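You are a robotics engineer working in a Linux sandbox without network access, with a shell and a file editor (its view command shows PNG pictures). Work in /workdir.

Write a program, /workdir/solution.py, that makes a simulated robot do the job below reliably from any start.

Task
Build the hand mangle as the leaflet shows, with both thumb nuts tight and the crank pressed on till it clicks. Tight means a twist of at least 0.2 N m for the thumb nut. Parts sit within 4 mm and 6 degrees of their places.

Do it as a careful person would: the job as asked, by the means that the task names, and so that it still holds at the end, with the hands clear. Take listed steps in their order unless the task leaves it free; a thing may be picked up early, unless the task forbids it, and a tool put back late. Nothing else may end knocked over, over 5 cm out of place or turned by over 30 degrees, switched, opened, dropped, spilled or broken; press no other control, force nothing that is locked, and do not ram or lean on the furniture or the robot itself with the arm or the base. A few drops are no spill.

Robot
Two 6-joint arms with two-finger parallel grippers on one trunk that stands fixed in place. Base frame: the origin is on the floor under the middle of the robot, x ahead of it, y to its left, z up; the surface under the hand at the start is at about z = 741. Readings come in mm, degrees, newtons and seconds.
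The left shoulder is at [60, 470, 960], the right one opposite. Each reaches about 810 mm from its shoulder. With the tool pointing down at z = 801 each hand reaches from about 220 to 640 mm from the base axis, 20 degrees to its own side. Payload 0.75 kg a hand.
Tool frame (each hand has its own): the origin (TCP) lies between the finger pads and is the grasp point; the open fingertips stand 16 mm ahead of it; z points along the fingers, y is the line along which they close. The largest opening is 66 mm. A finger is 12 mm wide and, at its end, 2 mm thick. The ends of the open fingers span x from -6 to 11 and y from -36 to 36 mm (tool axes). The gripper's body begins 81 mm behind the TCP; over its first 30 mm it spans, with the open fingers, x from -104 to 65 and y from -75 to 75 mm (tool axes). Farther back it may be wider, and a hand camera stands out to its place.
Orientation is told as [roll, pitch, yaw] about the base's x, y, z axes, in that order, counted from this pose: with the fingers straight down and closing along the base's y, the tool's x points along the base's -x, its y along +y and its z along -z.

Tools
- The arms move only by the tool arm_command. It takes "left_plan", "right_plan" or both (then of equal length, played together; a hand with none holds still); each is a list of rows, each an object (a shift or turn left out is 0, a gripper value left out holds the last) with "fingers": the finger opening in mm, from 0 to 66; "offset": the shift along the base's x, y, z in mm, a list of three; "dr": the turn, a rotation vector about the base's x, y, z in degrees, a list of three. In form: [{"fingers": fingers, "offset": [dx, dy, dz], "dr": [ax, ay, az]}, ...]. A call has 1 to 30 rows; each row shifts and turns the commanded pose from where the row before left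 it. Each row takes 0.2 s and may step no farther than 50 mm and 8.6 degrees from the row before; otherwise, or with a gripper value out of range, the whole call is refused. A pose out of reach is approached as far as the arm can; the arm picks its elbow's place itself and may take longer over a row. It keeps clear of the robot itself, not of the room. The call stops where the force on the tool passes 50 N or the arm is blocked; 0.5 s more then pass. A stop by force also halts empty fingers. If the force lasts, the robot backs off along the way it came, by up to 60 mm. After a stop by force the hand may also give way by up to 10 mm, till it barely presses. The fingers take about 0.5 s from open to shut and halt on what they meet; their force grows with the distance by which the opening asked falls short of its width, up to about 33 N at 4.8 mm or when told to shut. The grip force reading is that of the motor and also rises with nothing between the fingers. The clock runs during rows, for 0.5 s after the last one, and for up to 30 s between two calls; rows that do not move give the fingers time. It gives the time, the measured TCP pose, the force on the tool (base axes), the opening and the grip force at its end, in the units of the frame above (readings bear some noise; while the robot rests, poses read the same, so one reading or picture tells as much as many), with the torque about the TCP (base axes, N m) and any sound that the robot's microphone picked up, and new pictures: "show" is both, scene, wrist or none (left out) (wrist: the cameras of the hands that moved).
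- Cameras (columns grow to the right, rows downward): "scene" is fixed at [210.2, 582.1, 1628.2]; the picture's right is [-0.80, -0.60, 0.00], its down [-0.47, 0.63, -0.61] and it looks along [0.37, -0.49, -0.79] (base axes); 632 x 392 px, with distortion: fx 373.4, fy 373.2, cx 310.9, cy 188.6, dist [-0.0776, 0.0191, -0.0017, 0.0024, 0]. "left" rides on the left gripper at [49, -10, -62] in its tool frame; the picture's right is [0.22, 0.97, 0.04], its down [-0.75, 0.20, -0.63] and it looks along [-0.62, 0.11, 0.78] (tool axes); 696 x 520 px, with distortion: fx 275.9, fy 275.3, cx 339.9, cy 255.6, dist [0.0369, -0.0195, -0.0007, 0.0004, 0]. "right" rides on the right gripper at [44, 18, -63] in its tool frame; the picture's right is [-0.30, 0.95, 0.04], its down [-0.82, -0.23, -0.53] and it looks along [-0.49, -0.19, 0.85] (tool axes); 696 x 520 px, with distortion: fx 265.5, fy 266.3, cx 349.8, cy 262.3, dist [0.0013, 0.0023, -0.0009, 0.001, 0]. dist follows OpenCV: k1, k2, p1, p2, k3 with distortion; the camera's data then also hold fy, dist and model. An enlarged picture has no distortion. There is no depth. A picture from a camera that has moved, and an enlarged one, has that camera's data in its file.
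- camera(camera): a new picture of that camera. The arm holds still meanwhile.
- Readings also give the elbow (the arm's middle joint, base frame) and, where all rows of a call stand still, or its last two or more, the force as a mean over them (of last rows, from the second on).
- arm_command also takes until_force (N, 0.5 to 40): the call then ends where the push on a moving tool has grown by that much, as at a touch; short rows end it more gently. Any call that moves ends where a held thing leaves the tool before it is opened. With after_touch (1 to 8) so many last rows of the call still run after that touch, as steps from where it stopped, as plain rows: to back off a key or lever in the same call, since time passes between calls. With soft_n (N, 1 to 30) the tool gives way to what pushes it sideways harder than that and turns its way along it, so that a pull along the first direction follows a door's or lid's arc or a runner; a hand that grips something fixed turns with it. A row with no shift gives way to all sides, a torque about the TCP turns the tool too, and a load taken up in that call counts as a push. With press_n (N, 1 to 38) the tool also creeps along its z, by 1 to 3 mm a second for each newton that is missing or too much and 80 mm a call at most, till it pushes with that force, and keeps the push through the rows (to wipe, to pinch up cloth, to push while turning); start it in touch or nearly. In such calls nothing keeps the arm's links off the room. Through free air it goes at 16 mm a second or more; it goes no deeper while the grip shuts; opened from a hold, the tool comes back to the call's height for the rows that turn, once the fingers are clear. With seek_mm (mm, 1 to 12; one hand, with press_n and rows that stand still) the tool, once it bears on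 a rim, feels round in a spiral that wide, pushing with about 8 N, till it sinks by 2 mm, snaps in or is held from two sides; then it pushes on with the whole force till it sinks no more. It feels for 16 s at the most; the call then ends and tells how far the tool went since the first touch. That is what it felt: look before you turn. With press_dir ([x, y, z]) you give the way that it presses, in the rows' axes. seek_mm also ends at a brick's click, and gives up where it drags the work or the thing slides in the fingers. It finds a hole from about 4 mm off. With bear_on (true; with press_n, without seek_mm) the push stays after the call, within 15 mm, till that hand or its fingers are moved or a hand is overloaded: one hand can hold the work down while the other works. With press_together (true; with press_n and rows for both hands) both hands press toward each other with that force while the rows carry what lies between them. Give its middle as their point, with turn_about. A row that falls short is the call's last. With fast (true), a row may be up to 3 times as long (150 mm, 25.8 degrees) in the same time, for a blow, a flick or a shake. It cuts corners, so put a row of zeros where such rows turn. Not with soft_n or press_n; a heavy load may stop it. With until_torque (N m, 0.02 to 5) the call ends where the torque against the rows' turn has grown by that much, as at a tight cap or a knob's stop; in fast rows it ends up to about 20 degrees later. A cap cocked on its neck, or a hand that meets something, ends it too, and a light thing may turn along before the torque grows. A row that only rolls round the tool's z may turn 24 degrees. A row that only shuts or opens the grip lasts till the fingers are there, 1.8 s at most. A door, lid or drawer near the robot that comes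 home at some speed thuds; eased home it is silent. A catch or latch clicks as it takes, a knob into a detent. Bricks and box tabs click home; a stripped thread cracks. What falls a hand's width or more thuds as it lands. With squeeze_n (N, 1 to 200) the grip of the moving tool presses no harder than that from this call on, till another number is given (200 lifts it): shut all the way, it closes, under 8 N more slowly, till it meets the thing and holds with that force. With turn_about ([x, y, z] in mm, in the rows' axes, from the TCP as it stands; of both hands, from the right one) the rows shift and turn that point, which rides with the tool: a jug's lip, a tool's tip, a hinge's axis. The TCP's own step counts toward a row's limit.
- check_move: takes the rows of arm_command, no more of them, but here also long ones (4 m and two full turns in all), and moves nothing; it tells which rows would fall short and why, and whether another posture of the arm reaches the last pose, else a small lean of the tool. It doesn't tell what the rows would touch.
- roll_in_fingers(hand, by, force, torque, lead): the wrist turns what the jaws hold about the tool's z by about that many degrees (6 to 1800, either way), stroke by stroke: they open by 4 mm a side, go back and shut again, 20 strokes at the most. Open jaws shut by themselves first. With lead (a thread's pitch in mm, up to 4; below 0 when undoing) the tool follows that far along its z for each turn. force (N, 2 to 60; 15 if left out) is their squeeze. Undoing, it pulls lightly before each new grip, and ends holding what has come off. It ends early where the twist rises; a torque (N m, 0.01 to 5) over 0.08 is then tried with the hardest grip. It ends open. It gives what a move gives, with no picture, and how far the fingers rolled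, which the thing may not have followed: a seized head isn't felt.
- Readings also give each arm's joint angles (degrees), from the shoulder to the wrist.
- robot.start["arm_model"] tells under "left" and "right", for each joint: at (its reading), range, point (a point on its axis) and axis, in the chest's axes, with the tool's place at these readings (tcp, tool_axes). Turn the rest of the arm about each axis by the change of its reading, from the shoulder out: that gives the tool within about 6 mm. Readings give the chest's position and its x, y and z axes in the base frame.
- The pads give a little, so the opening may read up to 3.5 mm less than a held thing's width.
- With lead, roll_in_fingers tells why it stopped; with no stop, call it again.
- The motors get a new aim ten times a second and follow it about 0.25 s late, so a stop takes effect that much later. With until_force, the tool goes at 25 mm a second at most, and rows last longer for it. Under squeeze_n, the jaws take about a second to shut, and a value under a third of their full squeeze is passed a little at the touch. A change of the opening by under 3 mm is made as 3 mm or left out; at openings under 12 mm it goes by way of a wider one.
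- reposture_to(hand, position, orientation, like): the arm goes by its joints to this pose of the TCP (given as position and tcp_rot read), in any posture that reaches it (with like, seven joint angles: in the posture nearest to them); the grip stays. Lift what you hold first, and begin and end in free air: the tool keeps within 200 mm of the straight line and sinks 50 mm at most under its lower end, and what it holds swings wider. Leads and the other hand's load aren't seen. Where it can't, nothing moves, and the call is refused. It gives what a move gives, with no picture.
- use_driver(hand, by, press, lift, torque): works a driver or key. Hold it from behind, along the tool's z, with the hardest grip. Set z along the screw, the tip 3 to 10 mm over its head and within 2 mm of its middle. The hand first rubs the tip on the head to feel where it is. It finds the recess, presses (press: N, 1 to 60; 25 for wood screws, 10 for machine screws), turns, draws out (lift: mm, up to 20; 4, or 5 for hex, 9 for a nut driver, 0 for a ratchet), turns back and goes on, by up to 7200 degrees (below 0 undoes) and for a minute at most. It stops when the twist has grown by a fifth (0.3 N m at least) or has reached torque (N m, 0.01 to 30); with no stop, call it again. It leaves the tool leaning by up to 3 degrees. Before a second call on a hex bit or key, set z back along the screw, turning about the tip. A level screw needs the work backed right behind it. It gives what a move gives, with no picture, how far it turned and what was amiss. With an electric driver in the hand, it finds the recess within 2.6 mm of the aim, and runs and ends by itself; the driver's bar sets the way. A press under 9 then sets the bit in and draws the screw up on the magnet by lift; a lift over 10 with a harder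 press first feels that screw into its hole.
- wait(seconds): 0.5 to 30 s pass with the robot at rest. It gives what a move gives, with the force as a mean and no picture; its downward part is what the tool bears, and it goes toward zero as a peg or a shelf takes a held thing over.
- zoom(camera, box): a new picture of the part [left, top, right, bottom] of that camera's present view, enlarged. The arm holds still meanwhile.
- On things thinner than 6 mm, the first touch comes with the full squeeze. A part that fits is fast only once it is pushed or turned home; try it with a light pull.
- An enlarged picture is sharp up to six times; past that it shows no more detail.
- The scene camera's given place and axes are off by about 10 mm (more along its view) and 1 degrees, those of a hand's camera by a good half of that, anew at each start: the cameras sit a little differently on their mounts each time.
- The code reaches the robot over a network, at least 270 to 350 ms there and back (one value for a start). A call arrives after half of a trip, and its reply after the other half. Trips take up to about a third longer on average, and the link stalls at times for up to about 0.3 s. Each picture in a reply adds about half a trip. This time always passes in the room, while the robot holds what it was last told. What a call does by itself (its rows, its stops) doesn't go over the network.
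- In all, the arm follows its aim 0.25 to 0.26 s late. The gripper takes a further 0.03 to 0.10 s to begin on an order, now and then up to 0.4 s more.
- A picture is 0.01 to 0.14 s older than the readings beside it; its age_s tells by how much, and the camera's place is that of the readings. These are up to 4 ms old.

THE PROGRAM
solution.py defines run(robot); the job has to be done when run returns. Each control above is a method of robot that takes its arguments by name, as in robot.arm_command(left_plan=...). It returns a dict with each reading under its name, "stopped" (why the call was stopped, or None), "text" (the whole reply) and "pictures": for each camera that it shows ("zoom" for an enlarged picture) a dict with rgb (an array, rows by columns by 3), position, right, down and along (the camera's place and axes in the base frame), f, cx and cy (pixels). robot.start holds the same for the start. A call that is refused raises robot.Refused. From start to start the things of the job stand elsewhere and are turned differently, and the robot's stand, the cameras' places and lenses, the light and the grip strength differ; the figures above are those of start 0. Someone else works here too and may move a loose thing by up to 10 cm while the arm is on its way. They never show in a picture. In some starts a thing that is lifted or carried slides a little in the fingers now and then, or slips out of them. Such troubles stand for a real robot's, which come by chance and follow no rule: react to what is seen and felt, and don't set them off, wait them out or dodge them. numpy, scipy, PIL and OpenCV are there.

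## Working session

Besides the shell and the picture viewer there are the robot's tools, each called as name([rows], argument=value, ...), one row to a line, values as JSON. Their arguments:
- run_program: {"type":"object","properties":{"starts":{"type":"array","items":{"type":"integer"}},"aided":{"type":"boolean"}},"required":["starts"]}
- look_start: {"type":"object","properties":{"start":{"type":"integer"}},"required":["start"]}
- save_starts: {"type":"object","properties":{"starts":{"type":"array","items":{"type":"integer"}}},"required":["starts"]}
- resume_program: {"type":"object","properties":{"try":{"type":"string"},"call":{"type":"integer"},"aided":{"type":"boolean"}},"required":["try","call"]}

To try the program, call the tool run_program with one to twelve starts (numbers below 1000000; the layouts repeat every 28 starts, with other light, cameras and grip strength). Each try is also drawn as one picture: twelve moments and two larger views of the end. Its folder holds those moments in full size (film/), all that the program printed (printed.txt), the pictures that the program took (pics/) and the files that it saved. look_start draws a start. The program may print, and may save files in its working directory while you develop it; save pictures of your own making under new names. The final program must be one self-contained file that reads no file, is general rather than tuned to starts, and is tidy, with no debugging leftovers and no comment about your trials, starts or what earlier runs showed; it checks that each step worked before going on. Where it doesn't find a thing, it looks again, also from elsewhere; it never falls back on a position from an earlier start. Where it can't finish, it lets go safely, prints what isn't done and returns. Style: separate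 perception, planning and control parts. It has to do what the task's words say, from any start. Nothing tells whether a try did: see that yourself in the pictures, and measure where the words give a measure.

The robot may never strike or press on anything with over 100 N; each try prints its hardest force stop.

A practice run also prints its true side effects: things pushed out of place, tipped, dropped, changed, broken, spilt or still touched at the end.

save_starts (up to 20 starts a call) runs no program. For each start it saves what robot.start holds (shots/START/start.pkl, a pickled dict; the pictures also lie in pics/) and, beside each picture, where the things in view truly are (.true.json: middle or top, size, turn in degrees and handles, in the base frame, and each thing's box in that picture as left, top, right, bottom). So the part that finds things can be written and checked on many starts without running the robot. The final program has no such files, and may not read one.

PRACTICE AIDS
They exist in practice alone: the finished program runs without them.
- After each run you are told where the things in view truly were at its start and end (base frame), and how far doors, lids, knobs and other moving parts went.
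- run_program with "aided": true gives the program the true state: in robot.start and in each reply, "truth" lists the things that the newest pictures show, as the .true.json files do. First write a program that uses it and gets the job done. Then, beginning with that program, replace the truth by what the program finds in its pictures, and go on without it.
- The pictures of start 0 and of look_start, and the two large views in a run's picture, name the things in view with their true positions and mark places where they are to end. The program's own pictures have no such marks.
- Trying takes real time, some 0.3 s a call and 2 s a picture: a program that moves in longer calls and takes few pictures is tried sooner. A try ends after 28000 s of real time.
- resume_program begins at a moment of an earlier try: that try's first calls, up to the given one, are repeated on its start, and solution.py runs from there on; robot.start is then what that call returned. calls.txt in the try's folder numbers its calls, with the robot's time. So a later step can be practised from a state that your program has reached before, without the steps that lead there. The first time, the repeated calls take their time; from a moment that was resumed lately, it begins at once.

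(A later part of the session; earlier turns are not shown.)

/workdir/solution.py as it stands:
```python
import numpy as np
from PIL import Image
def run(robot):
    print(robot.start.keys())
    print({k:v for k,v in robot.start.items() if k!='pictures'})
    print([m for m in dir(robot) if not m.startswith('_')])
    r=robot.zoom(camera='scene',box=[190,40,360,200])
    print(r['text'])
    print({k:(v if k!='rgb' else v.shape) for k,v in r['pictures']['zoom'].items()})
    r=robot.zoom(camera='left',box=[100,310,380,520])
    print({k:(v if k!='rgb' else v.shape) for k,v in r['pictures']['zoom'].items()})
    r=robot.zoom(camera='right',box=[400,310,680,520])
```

View /workdir/m1.png

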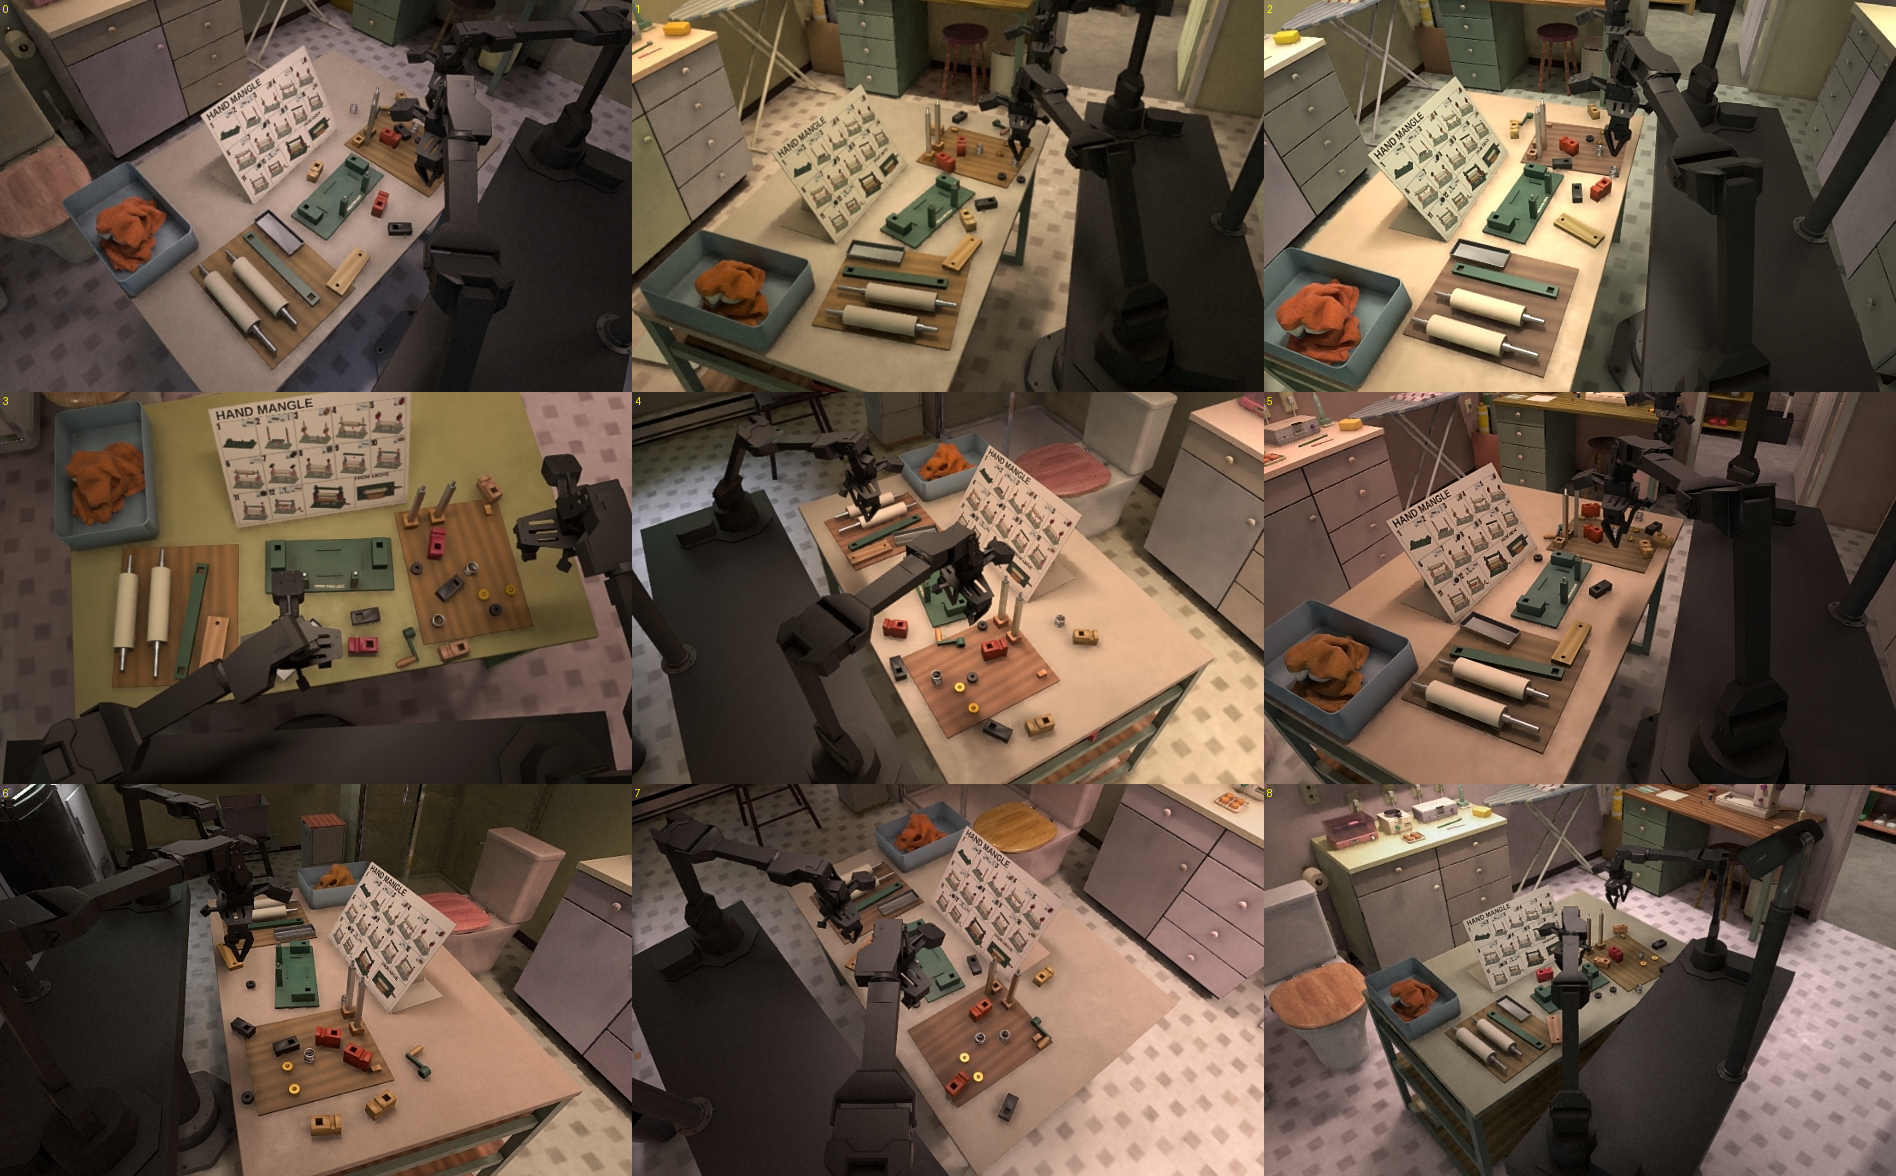

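View /workdir/m2.png

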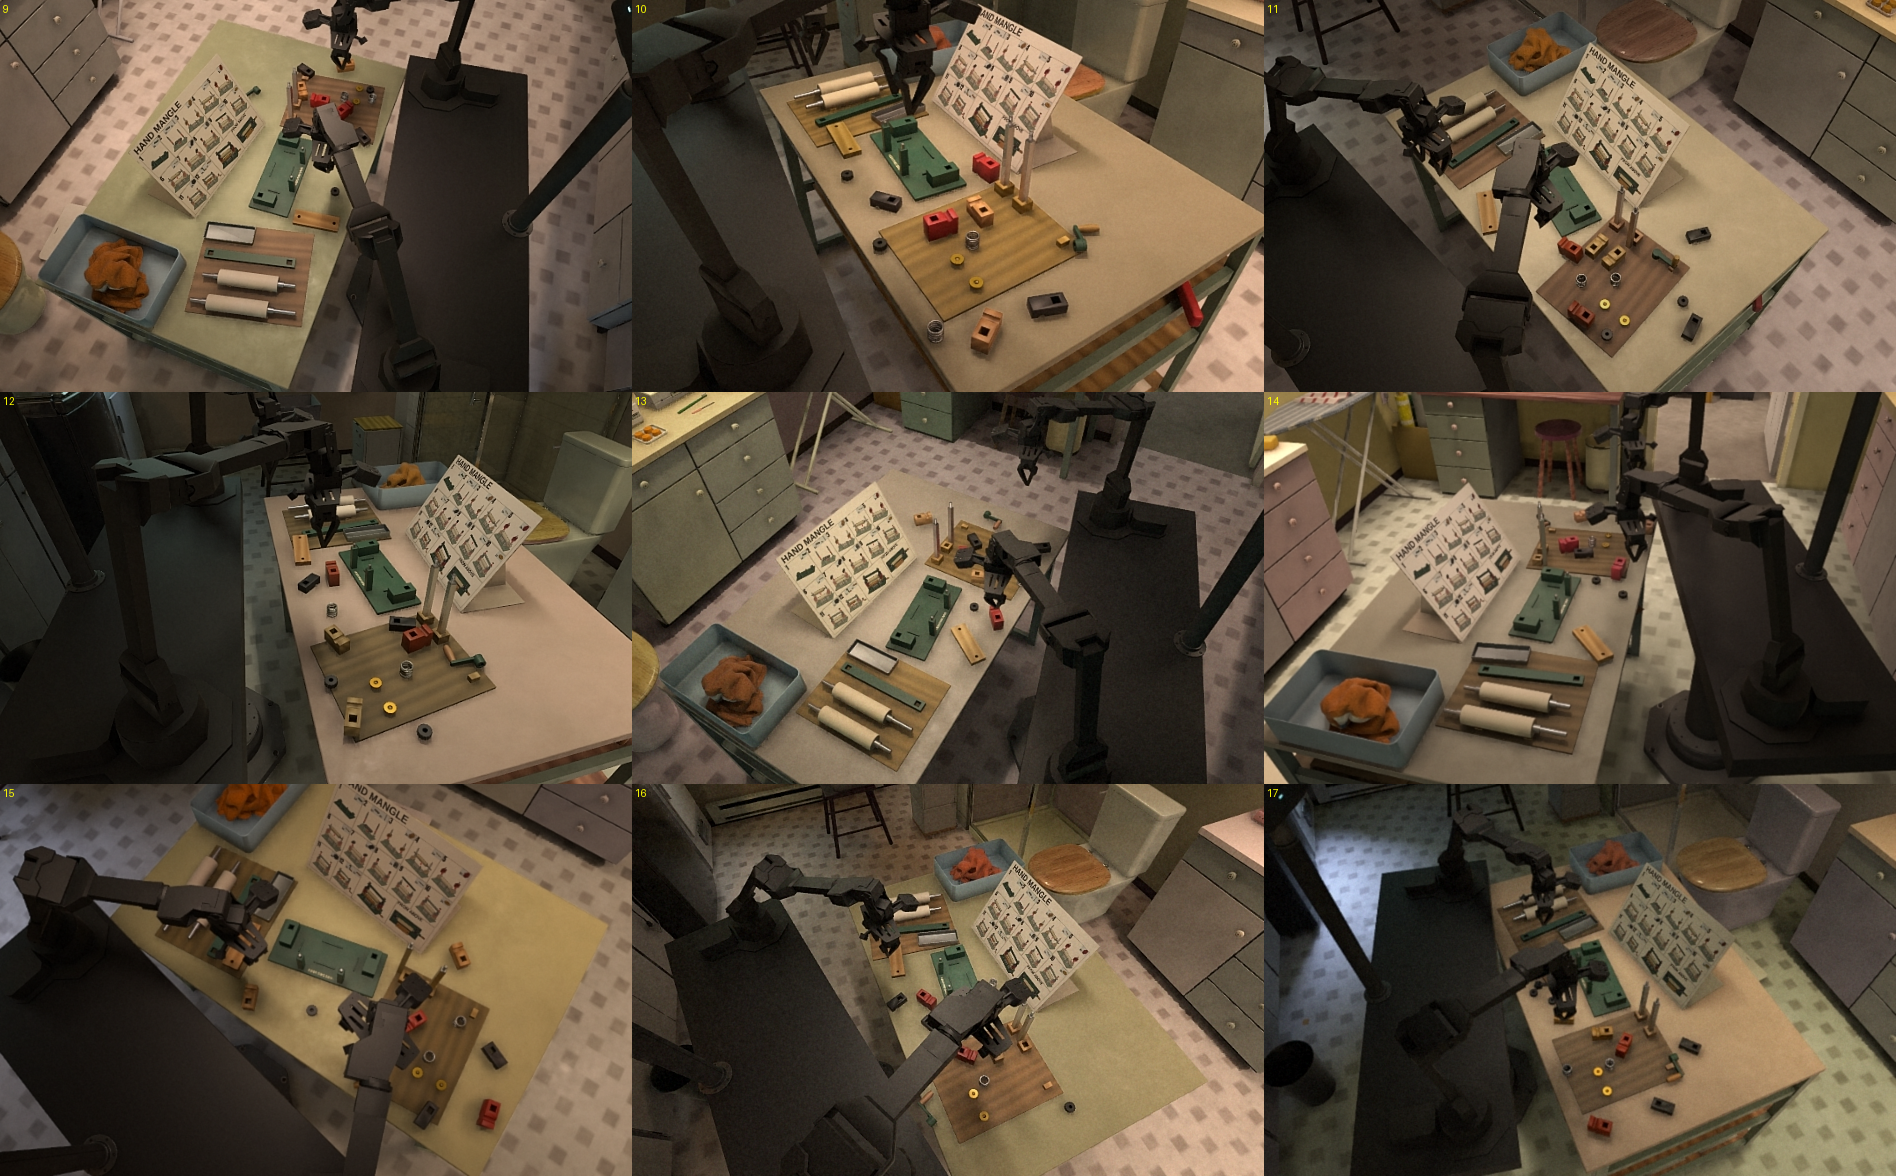

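```bash
cd /workdir; python3 -c "
import json,glob,collections
D=collections.defaultdict(list)
for i in range(20):
    seen=set()
    for f in glob.glob(f'shots/{i}/pics/*.true.json'):
        for t in json.load(open(f))['things']:
            k=(t['name'],tuple(t['centre']))
            if k in seen: continue
            seen.add(k)
            D[t['name']].append((i,t))
for n,l in D.items():
    print(n,set(tuple(t['size']) for i,t in l), set(k for i,t in l for k in t))
    print('  ',' '.join('%d:(%d,%d,%d|%d|%d)'%(i,*t['centre'],t['yaw'],t['tilt']) for i,t in l))
"; python3 -c "
import scipy,cv2,numpy,PIL;print(scipy.__version__,cv2.__version__,numpy.__version__,PIL.__version__)"; ls $(python3 -c "import site;print(site.getsitepackages()[0])")
```

```text
mangle base {(300.0, 130.0, 97.0)} {'box', 'foot_top_z', 'centre', 'tilt', 'size', 'name', 'yaw'}
   0:(527,-15,790|-92|0) 1:(594,32,784|-111|0) 2:(539,-49,789|-99|0) 3:(547,-62,782|-91|0) 4:(513,-31,789|-100|0) 5:(520,30,791|-92|0) 6:(513,15,789|-99|0) 7:(533,42,796|-103|0) 8:(482,-149,779|-108|0) 9:(511,-66,792|-94|0) 10:(487,-2,790|-90|0) 11:(584,-58,789|-107|0) 12:(553,-11,792|-82|0) 13:(557,55,792|-96|0) 14:(566,18,798|-107|0) 15:(514,-31,796|-68|0) 16:(544,-99,793|-110|0) 17:(506,-17,797|-82|0) 18:(466,59,796|-86|0) 19:(527,28,787|-80|0)
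drip pan {(150.0, 56.0, 20.0)} {'box', 'foot_top_z', 'centre', 'tilt', 'size', 'name', 'yaw'}
   0:(584,199,757|171|0) 1:(681,245,751|-177|0) 2:(596,171,757|175|0) 3:(351,16,744|-46|0) 4:(558,193,757|167|0) 5:(609,250,759|-9|0) 6:(554,240,757|-178|0) 7:(611,295,764|173|0) 8:(589,72,747|170|0) 9:(612,182,760|-175|0) 10:(532,215,758|-169|0) 11:(630,167,756|176|0) 12:(582,216,760|-177|0) 13:(656,246,760|168|0) 14:(679,225,766|172|0) 15:(541,203,764|-164|0) 16:(596,104,760|-29|0) 17:(484,220,765|-159|0) 18:(515,298,763|-173|0) 19:(466,233,755|-168|0)
feed shelf {(140.0, 48.0, 15.0)} {'box', 'foot_top_z', 'centre', 'tilt', 'size', 'name', 'yaw'}
   0:(369,180,754|-90|4) 1:(457,186,748|-105|4) 2:(367,31,748|154|0) 3:(364,205,747|171|0) 4:(391,196,754|-179|0) 5:(404,223,756|-94|0) 6:(311,158,752|-75|3) 7:(390,194,755|21|0) 8:(396,74,744|-45|0) 9:(368,79,751|-179|0) 10:(353,151,754|92|4) 11:(385,25,748|59|0) 12:(355,161,757|88|4) 13:(402,117,751|-47|0) 14:(439,192,760|118|3) 15:(379,163,761|-161|0) 16:(418,111,756|-114|4) 17:(337,50,756|-72|0) 18:(294,199,759|-68|4) 19:(352,31,746|-34|0)
top bar {(270.0, 28.0, 14.0)} {'box', 'foot_top_z', 'centre', 'tilt', 'size', 'name', 'yaw'}
   0:(519,277,754|171|0) 1:(605,312,748|-175|0) 2:(512,233,754|176|0) 3:(431,256,747|170|0) 4:(479,263,754|-175|0) 5:(527,331,756|-176|0) 6:(469,317,754|180|0) 7:(542,371,761|-1|0) 8:(517,152,744|173|0) 9:(531,244,757|-174|0) 10:(443,284,755|10|0) 11:(542,234,753|180|0) 12:(505,267,757|-173|0) 13:(594,326,757|167|0) 14:(598,301,763|170|0) 15:(425,242,761|-161|0) 16:(552,197,757|151|0) 17:(398,250,762|20|0) 18:(422,360,760|-166|0) 19:(430,287,752|-171|0)
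long axle roller {(44.0, 44.0, 296.0)} {'box', 'foot_top_z', 'centre', 'tilt', 'size', 'name', 'yaw'}
   0:(535,425,769|81|90) 1:(577,380,763|-87|90) 2:(529,393,769|85|90) 3:(450,328,762|89|90) 4:(487,332,769|90|90) 5:(535,467,771|88|90) 6:(461,451,769|92|90) 7:(539,433,776|-94|90) 8:(557,296,759|80|90) 9:(507,388,772|95|90) 10:(431,423,770|94|90) 11:(560,388,768|86|90) 12:(487,427,772|93|90) 13:(610,399,772|77|90) 14:(649,453,778|75|90) 15:(399,387,776|106|90) 16:(597,336,772|68|90) 17:(360,406,777|105|90) 18:(407,415,775|-82|90) 19:(408,435,767|99|90)
short axle roller {(44.0, 44.0, 268.0)} {'box', 'foot_top_z', 'centre', 'tilt', 'size', 'name', 'yaw'}
   0:(521,352,769|81|90) 1:(587,456,763|-87|90) 2:(521,318,769|85|90) 3:(453,403,762|89|90) 4:(488,407,769|90|90) 5:(530,392,771|88|90) 6:(462,376,769|92|90) 7:(546,508,776|-94|90) 8:(543,222,759|80|90) 9:(512,313,772|95|90) 10:(435,348,770|94|90) 11:(553,313,768|86|90) 12:(488,352,772|93|90) 13:(628,472,772|77|90) 14:(627,381,778|75|90) 15:(418,314,776|106|90) 16:(567,267,772|68|90) 17:(378,333,777|106|90) 18:(399,490,775|-82|90) 19:(418,361,767|99|90)
square post {(14.0, 14.0, 195.0)} {'box', 'foot_top_z', 'centre', 'tilt', 'size', 'name', 'yaw'}
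   0:(570,-244,845|-164|0) 0:(589,-294,845|2|0) 1:(673,-230,839|86|0) 1:(659,-294,839|69|0) 2:(552,-264,844|88|0) 2:(548,-315,844|79|0) 3:(645,-261,837|-92|0) 3:(652,-326,837|-75|0) 4:(594,-250,844|98|0) 4:(593,-315,844|89|0) 5:(571,-212,846|154|0) 5:(552,-267,846|16|0) 6:(622,-194,844|-168|0) 6:(626,-259,844|-6|0) 7:(592,-183,851|4|0) 7:(614,-249,851|1|0) 8:(552,-390,834|70|0) 8:(529,-451,834|70|0) 9:(539,-281,847|171|0) 9:(538,-346,847|89|0) 10:(614,-211,845|-91|0) 10:(619,-276,845|97|0) 11:(614,-265,844|5|0) 11:(591,-333,844|-87|0) 12:(621,-215,847|-167|0) 12:(633,-279,847|-88|0) 13:(595,-184,847|-22|0) 13:(572,-276,847|151|0) 14:(578,-189,853|91|0) 14:(588,-262,853|-4|0) 15:(617,-197,851|-161|0) 15:(626,-287,851|-157|0) 16:(580,-340,848|78|0) 16:(569,-379,848|165|0) 17:(609,-203,852|-82|0) 17:(621,-267,852|-81|0) 18:(578,-162,851|93|0) 18:(581,-227,851|7|0) 19:(661,-191,842|-88|0) 19:(665,-256,842|93|0)
beech bearing {(30.0, 64.0, 33.0)} {'box', 'foot_top_z', 'centre', 'tilt', 'size', 'name', 'yaw'}
   0:(633,-38,758|-167|0) 0:(580,-515,758|-135|0) 1:(473,57,752|-148|0) 1:(698,-394,755|84|6) 2:(681,-395,757|-162|0) 2:(418,-577,757|28|0) 3:(720,-464,754|112|7) 3:(331,-329,750|-166|0) 4:(496,-558,757|-103|0) 4:(763,-413,757|56|0) 5:(308,-236,765|-156|0) 5:(266,-310,764|-99|8) 6:(476,-498,757|80|0) 6:(607,-481,757|-68|0) 7:(340,-40,764|-43|0) 7:(768,-255,764|90|0) 8:(455,-344,753|96|0) 8:(522,-612,751|132|15) 9:(403,-571,760|114|0) 9:(531,-406,766|-155|0) 10:(522,-262,764|180|0) 10:(390,-520,758|129|0) 11:(521,-276,763|94|0) 11:(527,-333,763|-91|0) 12:(379,-454,766|161|0) 12:(388,-249,766|24|0) 13:(710,-370,760|-56|0) 13:(428,-142,766|-82|0) 14:(447,-485,766|113|0) 14:(210,-395,766|-15|0) 15:(292,38,764|125|0) 15:(757,-288,764|151|0) 16:(261,-273,761|174|0) 16:(480,-364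,767|165|0) 17:(365,-164,765|-103|0) 17:(471,-247,771|-96|0) 18:(640,-303,767|13|14) 18:(472,-452,764|168|0) 19:(334,-239,755|163|0) 19:(584,-262,761|-32|0)
red bearing {(30.0, 64.0, 44.0)} {'box', 'foot_top_z', 'centre', 'tilt', 'size', 'name', 'yaw'}
   0:(515,-298,770|-92|0) 0:(408,-46,764|11|0) 1:(577,-299,763|-169|0) 1:(604,-192,763|-122|0) 2:(463,-319,769|58|0) 2:(328,-127,763|148|0) 3:(580,-315,762|78|0) 3:(351,-126,756|177|0) 4:(519,-327,769|76|0) 4:(327,-128,763|-130|0) 5:(491,-268,771|62|0) 5:(547,-430,769|-47|7) 6:(541,-279,769|-112|0) 6:(595,-356,769|45|0) 7:(530,-216,776|-92|0) 7:(335,-333,776|94|0) 8:(434,-420,759|-112|0) 8:(606,-148,753|-36|0) 9:(456,-369,772|88|0) 9:(366,-345,772|-34|0) 10:(429,-268,770|87|0) 10:(612,-132,764|-169|0) 11:(349,-387,769|-172|0) 11:(460,-237,768|-174|10) 12:(570,-288,772|104|0) 12:(426,6,766|179|0) 13:(510,-208,772|-166|0) 13:(342,8,766|27|0) 14:(500,-271,778|105|0) 14:(343,-124,778|158|0) 15:(527,-312,776|-106|0) 15:(483,-591,770|-69|0) 16:(401,-323,773|31|0) 16:(413,-97,767|17|0) 17:(526,-305,777|-37|0) 17:(400,-533,771|-119|0) 18:(480,-245,775|-92|0) 18:(325,50,769|-70|0) 19:(525,-212,767|89|0) 19:(436,-277,767|-114|0)
black bearing {(30.0, 64.0, 23.0)} {'box', 'foot_top_z', 'centre', 'tilt', 'size', 'name', 'yaw'}
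   0:(499,-362,759|-118|0) 0:(323,-13,753|-53|0) 1:(636,-521,747|159|0) 1:(438,-35,747|120|0) 2:(469,-234,758|104|0) 2:(398,-110,752|-167|0) 3:(419,-138,745|7|0) 3:(474,-337,751|-143|0) 4:(404,-518,752|32|0) 4:(278,-241,752|169|0) 5:(394,-4,754|-29|0) 5:(306,-391,760|155|0) 6:(432,-273,758|-80|0) 6:(330,-186,758|-138|0) 7:(635,-79,759|-24|0) 7:(399,-459,759|111|0) 8:(214,-464,748|158|0) 8:(322,-609,742|159|0) 9:(542,-510,761|61|0) 9:(286,-258,761|47|0) 10:(512,-519,753|-106|0) 10:(362,-133,753|-139|0) 11:(528,-602,752|-75|0) 11:(754,-448,752|-119|0) 12:(556,-225,761|72|0) 12:(355,-12,755|132|0) 13:(261,-339,761|113|0) 13:(493,-305,761|40|0) 14:(295,-471,761|84|0) 14:(451,-233,767|-87|0) 15:(380,-483,765|-85|0) 15:(609,-518,759|-15|0) 16:(376,-177,756|13|0) 16:(330,-41,756|-83|0) 17:(729,-339,760|-129|0) 17:(589,-509,760|57|0) 18:(501,-164,765|56|0) 18:(300,-90,759|-67|0) 19:(688,-340,756|-163|0) 19:(614,-167,756|121|0)
pressure spring {(28.0, 28.0, 28.0)} {'box', 'foot_top_z', 'centre', 'tilt', 'size', 'name', 'yaw'}
   0:(474,-404,761|17|0) 1:(516,-309,755|-6|0) 2:(360,-325,761|144|0) 3:(518,-392,754|43|0) 4:(349,-321,761|35|0) 5:(426,-311,763|126|0) 6:(483,-319,761|-160|0) 7:(470,-278,768|-21|0) 8:(348,-483,751|-5|0) 9:(377,-418,764|20|0) 10:(469,-328,762|63|0) 11:(485,-379,760|-63|0) 12:(519,-363,764|103|0) 13:(405,-262,764|120|0) 14:(419,-298,770|-167|0) 15:(491,-397,768|167|0) 16:(398,-415,764|-130|0) 17:(470,-355,769|24|0) 18:(447,-291,767|57|0) 19:(539,-308,759|164|0)
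thick washer {(26.0, 26.0, 4.0)} {'box', 'foot_top_z', 'centre', 'tilt', 'size', 'name', 'yaw'}
   0:(379,-339,757|88|0) 1:(444,-313,751|67|0) 2:(366,-383,757|-93|0) 3:(456,-413,750|-82|0) 4:(386,-373,757|-95|0) 5:(367,-299,759|82|0) 6:(424,-334,757|-87|0) 7:(402,-288,764|-90|0) 8:(314,-442,747|-116|0) 9:(332,-408,760|62|0) 10:(420,-357,758|-82|0) 11:(417,-406,756|-77|0) 12:(445,-381,760|102|0) 13:(365,-263,760|75|0) 14:(374,-282,766|-85|0) 15:(444,-402,764|-77|0) 16:(353,-424,760|-92|0) 17:(432,-369,765|81|0) 18:(380,-305,763|114|0) 19:(465,-335,755|90|0)
1.16.1 4.12.0 2.3.5 12.3.0
OpenGL
PIL
__pycache__
absl
absl_py-2.2.2.dist-info
etils
etils-1.12.0.dist-info
fsspec
fsspec-2024.12.0.dist-info
glfw
glfw-2.10.0.dist-info
importlib_resources
importlib_resources-6.4.4.dist-info
mujoco
mujoco-3.10.0.dist-info
mujoco.libs
numpy
numpy-2.3.5.dist-info
numpy.libs
pillow-12.3.0.dist-info
pillow.libs
pyopengl-3.1.10.dist-info
scipy
scipy-1.16.1.dist-info
scipy.libs
typing_extensions-4.15.0.dist-info
typing_extensions.py
zipp
zipp-3.21.0.dist-info
```

```bash
cd /workdir; mkdir -p dev; cat > dev/mini.py <<'EOF'
import numpy as np, pickle
from scipy.spatial.transform import Rotation as Rot
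R0=np.diag([-1.,1,-1])
def rpy2R(a): return Rot.from_euler('xyz',a,degrees=True).as_matrix()@R0
def R2rpy(R): return Rot.from_matrix(R@R0).as_euler('xyz',degrees=True)
class Bot:
    def __init__(s,robot):
        s.r=robot; s.last=dict(robot.start)
    def upd(s,r):
        s.last.update(r); return r
    def pos(s,h): return np.array(s.last[h+'_position'])
    def R(s,h): return rpy2R(s.last[h+'_tcp_rot'])
    def goto(s,h,p,rpy,step=40,fingers=None,**kw):
        d=np.array(p)-s.pos(h); rv=Rot.from_matrix(rpy2R(rpy)@s.R(h).T).as_rotvec(degrees=True)
        n=int(max(1,np.ceil(np.linalg.norm(d)/step),np.ceil(np.linalg.norm(rv)/8)))
        row={'offset':list(map(float,d/n)),'dr':list(map(float,rv/n))}
        if fingers is not None: row['fingers']=fingers
        r=s.upd(s.r.arm_command(**{h+'_plan':[row]*n},**kw))
        print('goto',h,p,rpy,'->',r[h+'_position'],r[h+'_tcp_rot'],r[h+'_ft_force'],r['stopped'],r['time_s'])
        return r
def proj(c,P):
    d=np.asarray(P,float)-c['position']
    x=d@c['right']/(d@c['along']);y=d@c['down']/(d@c['along'])
    return np.array([c['f']*x+c['cx'],c['f']*y+c['cy']]).T
EOF
cat dev/mini.py > solution.py; cat >> solution.py <<'EOF'
def run(robot):
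    b=Bot(robot)
    r=b.goto('left',[480,60,1000],[0,-25,0],show='both')
    print(r['text'])
    for y in range(4):
      for x in range(5):
        robot.zoom(camera='left',box=[100+x*90,100+y*75,100+x*90+116,100+y*75+87])
EOF
```

```text
(no output)
```

run_program(starts=[0], aided=true)

```text
start 0: the program ran to its end; ended at 14 s after 21 calls; force stops 0; side effects: none; picture: runs/003_start0/film.png
truly, at the start (base frame, mm): mangle base middle [527.0, -15.0, 790.0], turned -92.0 degrees; drip pan middle [584.0, 199.0, 757.0], turned 171.0 degrees; feed shelf middle [369.0, 180.0, 754.0], turned -90.0 degrees; top bar middle [519.0, 277.0, 754.0], turned 171.0 degrees; long axle roller middle [535.0, 425.0, 769.0], turned 81.0 degrees; short axle roller middle [521.0, 352.0, 769.0], turned 81.0 degrees; square post middle [570.0, -244.0, 845.0], turned -164.0 degrees; beech bearing middle [633.0, -38.0, 758.0], turned -167.0 degrees; red bearing middle [515.0, -298.0, 770.0], turned -92.0 degrees; black bearing middle [499.0, -362.0, 759.0], turned -118.0 degrees; pressure spring middle [474.0, -404.0, 761.0], turned 17.0 degrees; thick washer middle [379.0, -339.0, 757.0], turned 88.0 degrees; square post middle [589.0, -294.0, 845.0], turned 2.0 degrees; beech bearing middle [580.0, -515.0, 758.0], turned -135.0 degrees; red bearing middle [408.0, -46.0, 764.0], turned 11.0 degrees; black bearing middle [323.0, -13.0, 753.0], turned -53.0 degrees
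truly, at the end (base frame, mm): mangle base middle [527.0, -15.0, 790.0], turned -92.0 degrees; drip pan middle [584.0, 199.0, 757.0], turned 171.0 degrees; feed shelf middle [369.0, 180.0, 754.0], turned -90.0 degrees; top bar middle [519.0, 277.0, 754.0], turned 171.0 degrees; long axle roller middle [535.0, 425.0, 769.0], turned 81.0 degrees; short axle roller middle [521.0, 352.0, 769.0], turned 81.0 degrees; square post middle [570.0, -244.0, 845.0], turned -164.0 degrees; beech bearing middle [633.0, -38.0, 758.0], turned -167.0 degrees; red bearing middle [515.0, -298.0, 770.0], turned -92.0 degrees; black bearing middle [499.0, -362.0, 759.0], turned -118.0 degrees; pressure spring middle [474.0, -404.0, 761.0], turned 17.0 degrees; thick washer middle [379.0, -339.0, 757.0], turned 88.0 degrees; square post middle [589.0, -294.0, 845.0], turned 2.0 degrees; beech bearing middle [580.0, -515.0, 758.0], turned -135.0 degrees; red bearing middle [408.0, -46.0, 764.0], turned 11.0 degrees; black bearing middle [323.0, -13.0, 753.0], turned -53.0 degrees
goto left [480, 60, 1000] [0, -25, 0] -> [478.5, 62.3, 1005.4] [-0.7, -24.4, 0.1] [-1.0, 1.2, 1.1] None 2.0
time_s: 2.0
left_position: [478.5, 62.3, 1005.4]
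left_tcp_rot: [-0.7, -24.4, 0.1]
left_ft_force: [-1.0, 1.2, 1.1]
left_torque: [0.08, 0.15, 0.07]
left_gripper_width: 66.0
left_grasp_force: 0.1
left_joint angles: [50.3, 36.9, 0.0, 48.8, -18.5, 78.4, 51.4]
left_elbow: [204.9, 295.0, 1163.9]
right_position: [381.5, -234.0, 1018.7]
right_tcp_rot: [-0.4, 0.8, 0.2]
right_ft_force: [-1.3, 0.0, -1.5]
right_torque: [0.03, -0.15, 0.0]
right_gripper_width: 66.0
right_grasp_force: 0.0
right_joint angles: [36.2, 8.5, 0.0, 87.1, 0.1, 85.3, 36.0]
right_elbow: [143.0, -409.0, 1247.8]
left joints allow a turn about the tool's z of: [220.0, -120.0]
chest position: [-0.0, -0.2, 960.0]
chest axes: [[1.0, 0.0, 0.0], [0.0, 1.0, 0.0], [0.0, 0.0, 1.0]]
```

```bash
cd /workdir; ls runs/003_start0/pics | tr '\n' ' '; cat runs/003_start0/calls.txt | head -5
```

```text
000_left.json 000_left.png 000_right.json 000_right.png 000_scene.json 000_scene.png 001_left.json 001_left.png 001_scene.json 001_scene.png 002_zoom.json 002_zoom.png 003_zoom.json 003_zoom.png 004_zoom.json 004_zoom.png 005_zoom.json 005_zoom.png 006_zoom.json 006_zoom.png 007_zoom.json 007_zoom.png 008_zoom.json 008_zoom.png 009_zoom.json 009_zoom.png 010_zoom.json 010_zoom.png 012_zoom.json 012_zoom.png 013_zoom.json 013_zoom.png 014_zoom.json 014_zoom.png 015_zoom.json 015_zoom.png 016_zoom.json 016_zoom.png 017_zoom.json 017_zoom.png 018_zoom.json 018_zoom.png 019_zoom.json 019_zoom.png 020_zoom.json 020_zoom.png 022_zoom.json 022_zoom.png 023_zoom.json 023_zoom.png 1 2.0 s arm_command
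2 2.7 s zoom
3 3.3 s zoom
4 3.9 s zoom
5 4.5 s zoom
```

View /workdir/runs/003_start0/pics/001_left.png

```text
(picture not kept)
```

```bash
cd /workdir; cat dev/mini.py > solution.py; cat >> solution.py <<'EOF'
import cv2
def run(robot):
    b=Bot(robot)
    r=b.goto('left',[560,10,980],[0,-62,0],show='wrist')
    out=[]
    for y in range(4):
      for x in range(5):
        r=robot.zoom(camera='left',box=[130+x*80,0+y*60,130+x*80+116,0+y*60+87])
        out.append(r['pictures']['zoom'])
    pickle.dump(out,open('zooms.pkl','wb'))
EOF
```

```text
(no output)
```

run_program(starts=[0])

```text
start 0: the program ran to its end; ended at 14 s after 21 calls; force stops 0; side effects: none; picture: runs/004_start0/film.png
truly, at the start (base frame, mm): mangle base middle [527.0, -15.0, 790.0], turned -92.0 degrees; drip pan middle [584.0, 199.0, 757.0], turned 171.0 degrees; feed shelf middle [369.0, 180.0, 754.0], turned -90.0 degrees; top bar middle [519.0, 277.0, 754.0], turned 171.0 degrees; long axle roller middle [535.0, 425.0, 769.0], turned 81.0 degrees; short axle roller middle [521.0, 352.0, 769.0], turned 81.0 degrees; square post middle [570.0, -244.0, 845.0], turned -164.0 degrees; beech bearing middle [633.0, -38.0, 758.0], turned -167.0 degrees; red bearing middle [515.0, -298.0, 770.0], turned -92.0 degrees; black bearing middle [499.0, -362.0, 759.0], turned -118.0 degrees; pressure spring middle [474.0, -404.0, 761.0], turned 17.0 degrees; thick washer middle [379.0, -339.0, 757.0], turned 88.0 degrees; square post middle [589.0, -294.0, 845.0], turned 2.0 degrees; beech bearing middle [580.0, -515.0, 758.0], turned -135.0 degrees; red bearing middle [408.0, -46.0, 764.0], turned 11.0 degrees; black bearing middle [323.0, -13.0, 753.0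], turned -53.0 degrees
truly, at the end (base frame, mm): mangle base middle [527.0, -15.0, 790.0], turned -92.0 degrees; drip pan middle [584.0, 199.0, 757.0], turned 171.0 degrees; feed shelf middle [369.0, 180.0, 754.0], turned -90.0 degrees; top bar middle [519.0, 277.0, 754.0], turned 171.0 degrees; long axle roller middle [535.0, 425.0, 769.0], turned 81.0 degrees; short axle roller middle [521.0, 352.0, 769.0], turned 81.0 degrees; square post middle [570.0, -244.0, 845.0], turned -164.0 degrees; beech bearing middle [633.0, -38.0, 758.0], turned -167.0 degrees; red bearing middle [515.0, -298.0, 770.0], turned -92.0 degrees; black bearing middle [499.0, -362.0, 759.0], turned -118.0 degrees; pressure spring middle [474.0, -404.0, 761.0], turned 17.0 degrees; thick washer middle [379.0, -339.0, 757.0], turned 88.0 degrees; square post middle [589.0, -294.0, 845.0], turned 2.0 degrees; beech bearing middle [580.0, -515.0, 758.0], turned -135.0 degrees; red bearing middle [408.0, -46.0, 764.0], turned 11.0 degrees; black bearing middle [323.0, -13.0, 753.0], turned -53.0 degrees
goto left [560, 10, 980] [0, -62, 0] -> [556.6, 12.4, 977.9] [0.9, -61.0, -1.6] [-7.3, 10.1, -0.3] None 2.5
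```

```bash
cd /workdir; ls runs/004_start0; cat > dev/stitch.py <<'EOF'
import pickle,sys,numpy as np,cv2
Z=pickle.load(open(sys.argv[1],'rb'))
f=Z[0]['f']
W,H=2800,1800
out=np.zeros((H,W,3),np.uint8)
for z in Z:
    # same axes assumed
    c0=Z[0]
    A=np.array([z['right'],z['down'],z['along']]);A0=np.array([c0['right'],c0['down'],c0['along']])
    K=np.array([[z['f'],0,z['cx']],[0,z['f'],z['cy']],[0,0,1]]);K0=np.array([[f,0,c0['cx']],[0,f,c0['cy']],[0,0,1]])
    Hm=K0@A0@A.T@np.linalg.inv(K)
    w=cv2.warpPerspective(z['rgb'],Hm,(W,H));m=cv2.warpPerspective(np.ones(z['rgb'].shape[:2],np.uint8),Hm,(W,H))
    m=cv2.erode(m,np.ones((9,9)))
    out[m>0]=w[m>0]
cv2.imwrite(sys.argv[2],out[::-1,::-1,::-1])
EOF
python3 dev/stitch.py $(find runs/004_start0 -name zooms.pkl) leaf.png
```

```text
calls.txt
film
film.png
pics
printed.txt
solution.py
zooms.pkl
```

View /workdir/leaf.png

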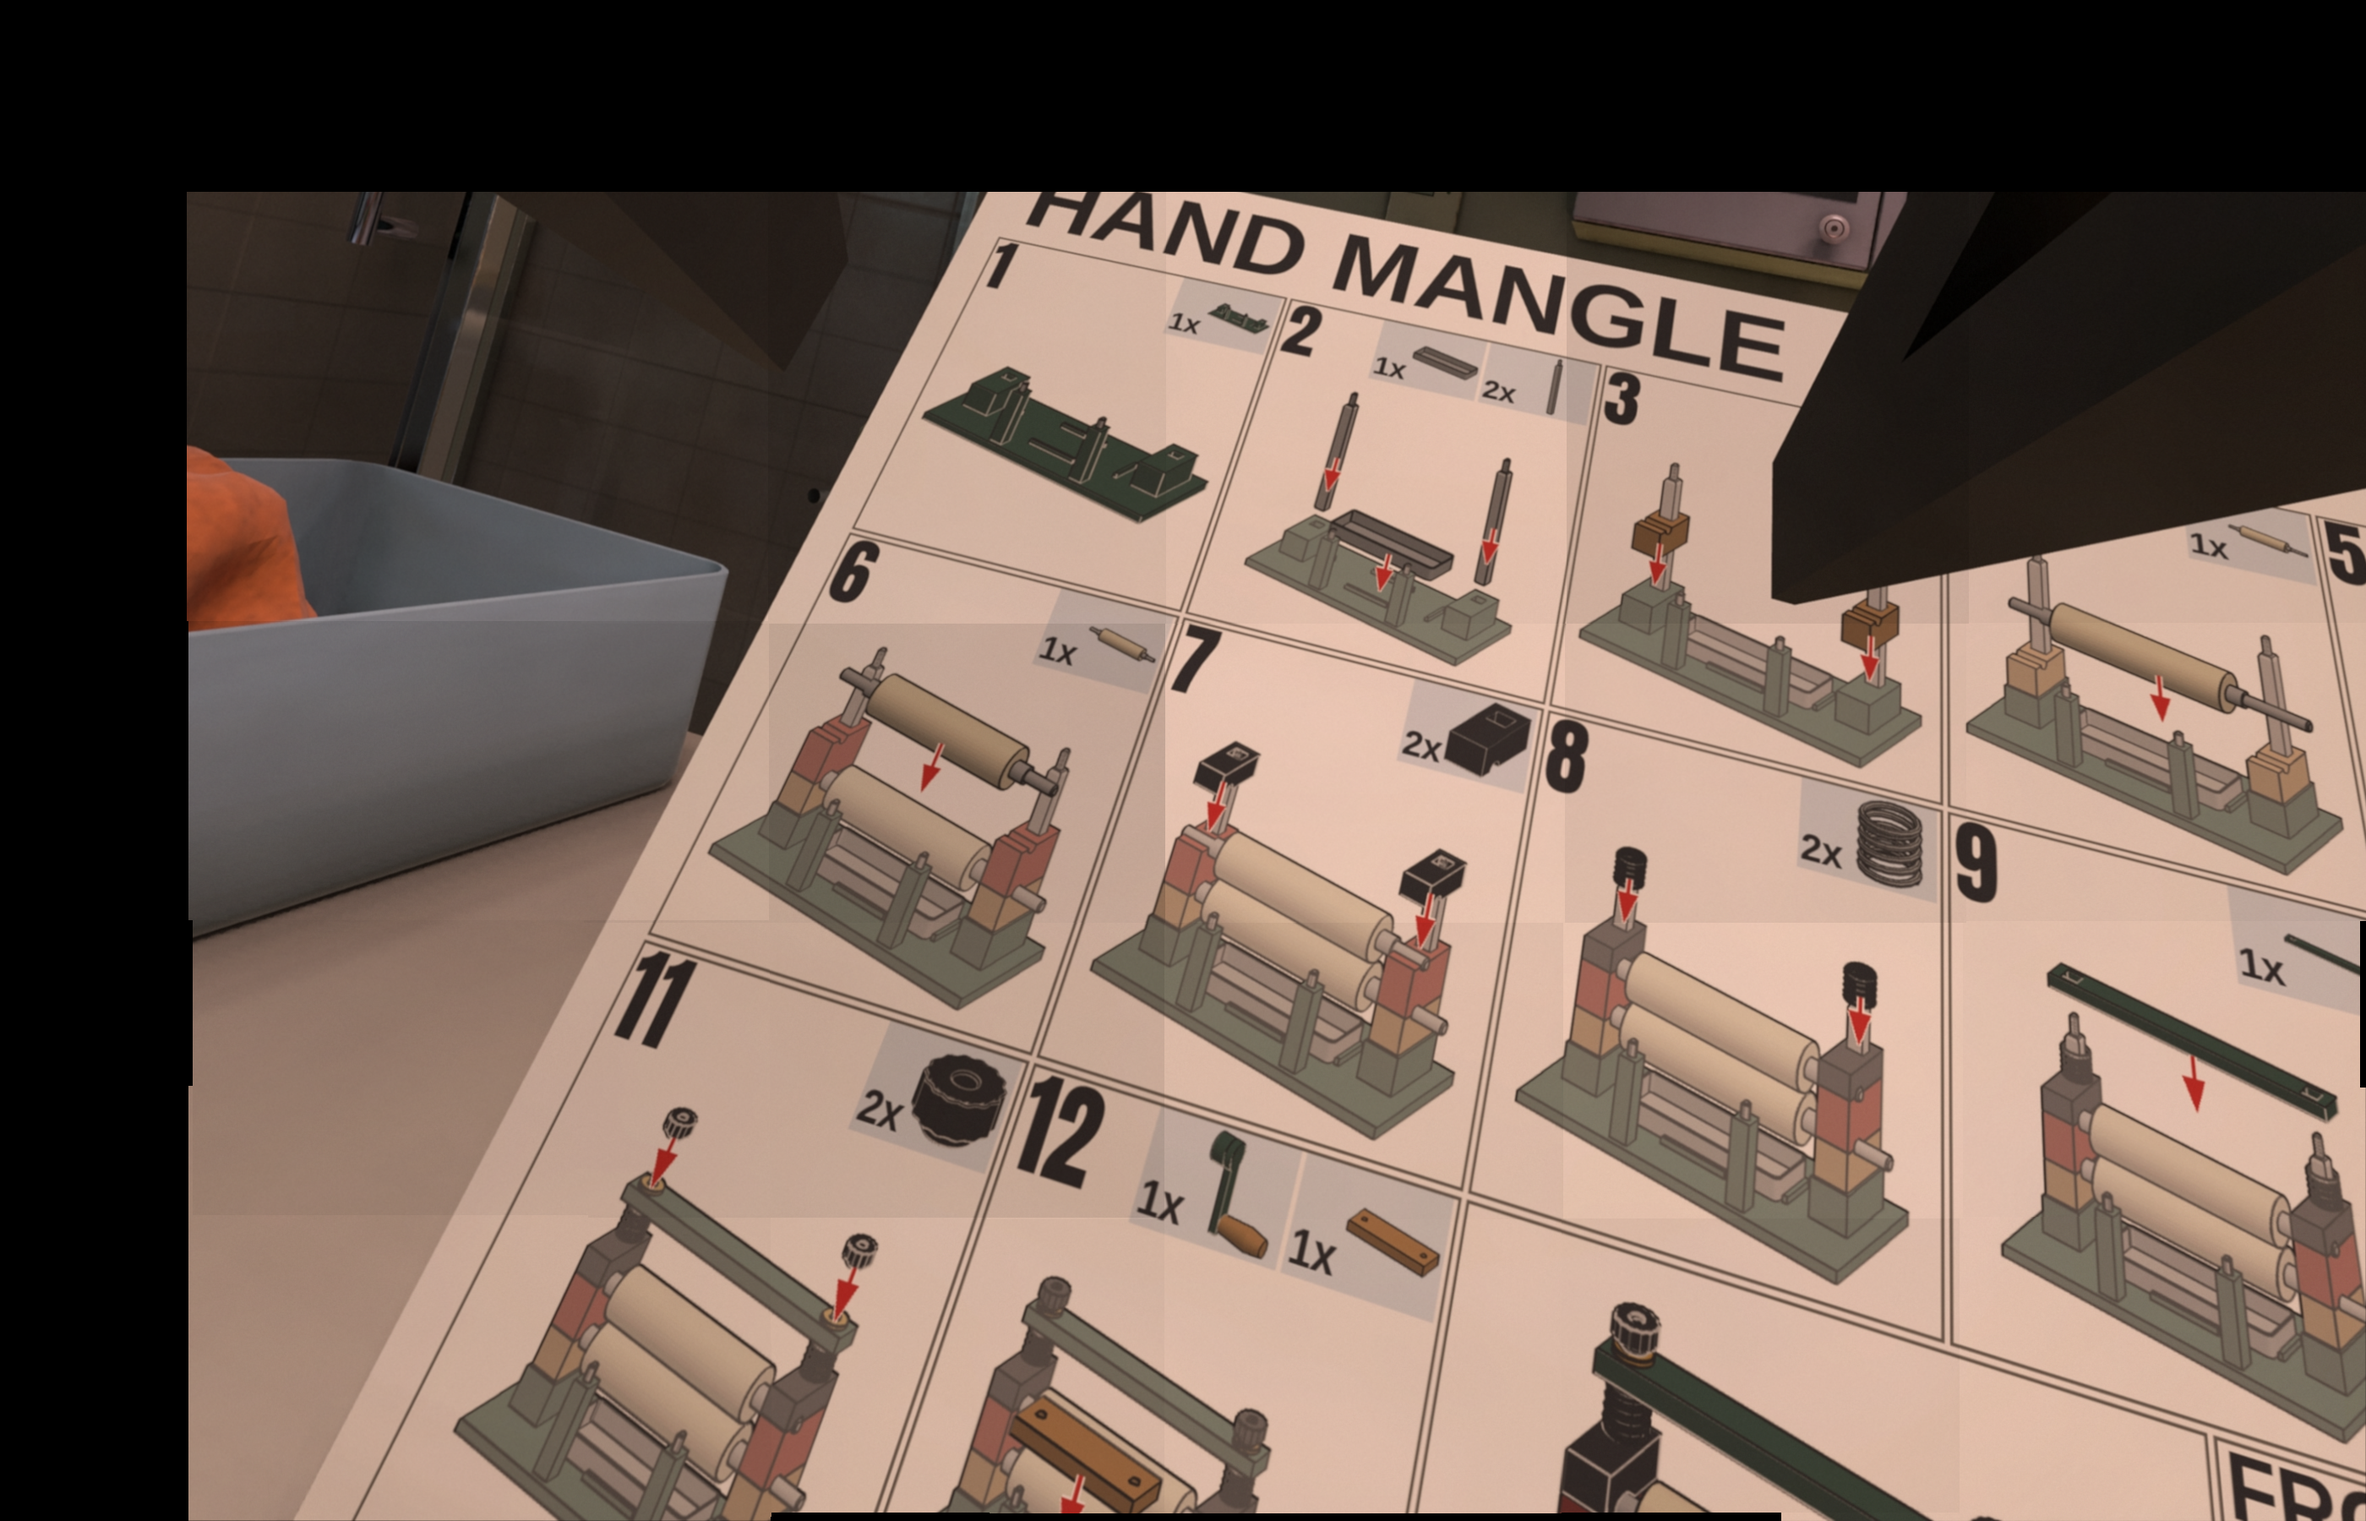

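```bash
cd /workdir; cat dev/mini.py > solution.py; cat >> solution.py <<'EOF'
import cv2
def run(robot):
    b=Bot(robot)
    b.goto('right',[380,-380,1080],[0,0,0])
    r=b.goto('left',[520,-70,1000],[0,-45,0],show='wrist')
    out=[]
    for y in range(4):
      for x in range(4):
        r=robot.zoom(camera='left',box=[170+x*80,20+y*70,170+x*80+116,20+y*70+87])
        out.append(r['pictures']['zoom'])
    pickle.dump(out,open('zooms.pkl','wb'))
EOF
```

```text
(no output)
```

run_program(starts=[0], aided=true)

```text
start 0: the program ran to its end; ended at 12 s after 18 calls; force stops 0; side effects: none; picture: runs/005_start0/film.png
truly, at the start (base frame, mm): mangle base middle [527.0, -15.0, 790.0], turned -92.0 degrees; drip pan middle [584.0, 199.0, 757.0], turned 171.0 degrees; feed shelf middle [369.0, 180.0, 754.0], turned -90.0 degrees; top bar middle [519.0, 277.0, 754.0], turned 171.0 degrees; long axle roller middle [535.0, 425.0, 769.0], turned 81.0 degrees; short axle roller middle [521.0, 352.0, 769.0], turned 81.0 degrees; square post middle [570.0, -244.0, 845.0], turned -164.0 degrees; beech bearing middle [633.0, -38.0, 758.0], turned -167.0 degrees; red bearing middle [515.0, -298.0, 770.0], turned -92.0 degrees; black bearing middle [499.0, -362.0, 759.0], turned -118.0 degrees; pressure spring middle [474.0, -404.0, 761.0], turned 17.0 degrees; thick washer middle [379.0, -339.0, 757.0], turned 88.0 degrees; square post middle [589.0, -294.0, 845.0], turned 2.0 degrees; beech bearing middle [580.0, -515.0, 758.0], turned -135.0 degrees; red bearing middle [408.0, -46.0, 764.0], turned 11.0 degrees; black bearing middle [323.0, -13.0, 753.0], turned -53.0 degrees
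truly, at the end (base frame, mm): mangle base middle [527.0, -15.0, 790.0], turned -92.0 degrees; drip pan middle [584.0, 199.0, 757.0], turned 171.0 degrees; feed shelf middle [369.0, 180.0, 754.0], turned -90.0 degrees; top bar middle [519.0, 277.0, 754.0], turned 171.0 degrees; long axle roller middle [535.0, 425.0, 769.0], turned 81.0 degrees; short axle roller middle [521.0, 352.0, 769.0], turned 81.0 degrees; square post middle [570.0, -244.0, 845.0], turned -164.0 degrees; beech bearing middle [633.0, -38.0, 758.0], turned -167.0 degrees; red bearing middle [515.0, -298.0, 770.0], turned -92.0 degrees; black bearing middle [499.0, -362.0, 759.0], turned -118.0 degrees; pressure spring middle [474.0, -404.0, 761.0], turned 17.0 degrees; thick washer middle [379.0, -339.0, 757.0], turned 88.0 degrees; square post middle [589.0, -294.0, 845.0], turned 2.0 degrees; beech bearing middle [580.0, -515.0, 758.0], turned -135.0 degrees; red bearing middle [408.0, -46.0, 764.0], turned 11.0 degrees; black bearing middle [323.0, -13.0, 753.0], turned -53.0 degrees
goto right [380, -380, 1080] [0, 0, 0] -> [381.6, -378.5, 1078.4] [0.0, 0.8, -0.2] [2.7, 1.5, -2.0] None 1.6
goto left [520, -70, 1000] [0, -45, 0] -> [342.2, -2.8, 1047.4] [0.4, -10.2, -0.7] [-4.0, 7.5, -2.6] None 3.0
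```

```bash
cd /workdir; sed -i 's/W,H=2800,1800/W,H=2200,1800/' dev/stitch.py; python3 dev/stitch.py runs/005_start0/zooms.pkl leaf.png
```

```text
(no output)
```

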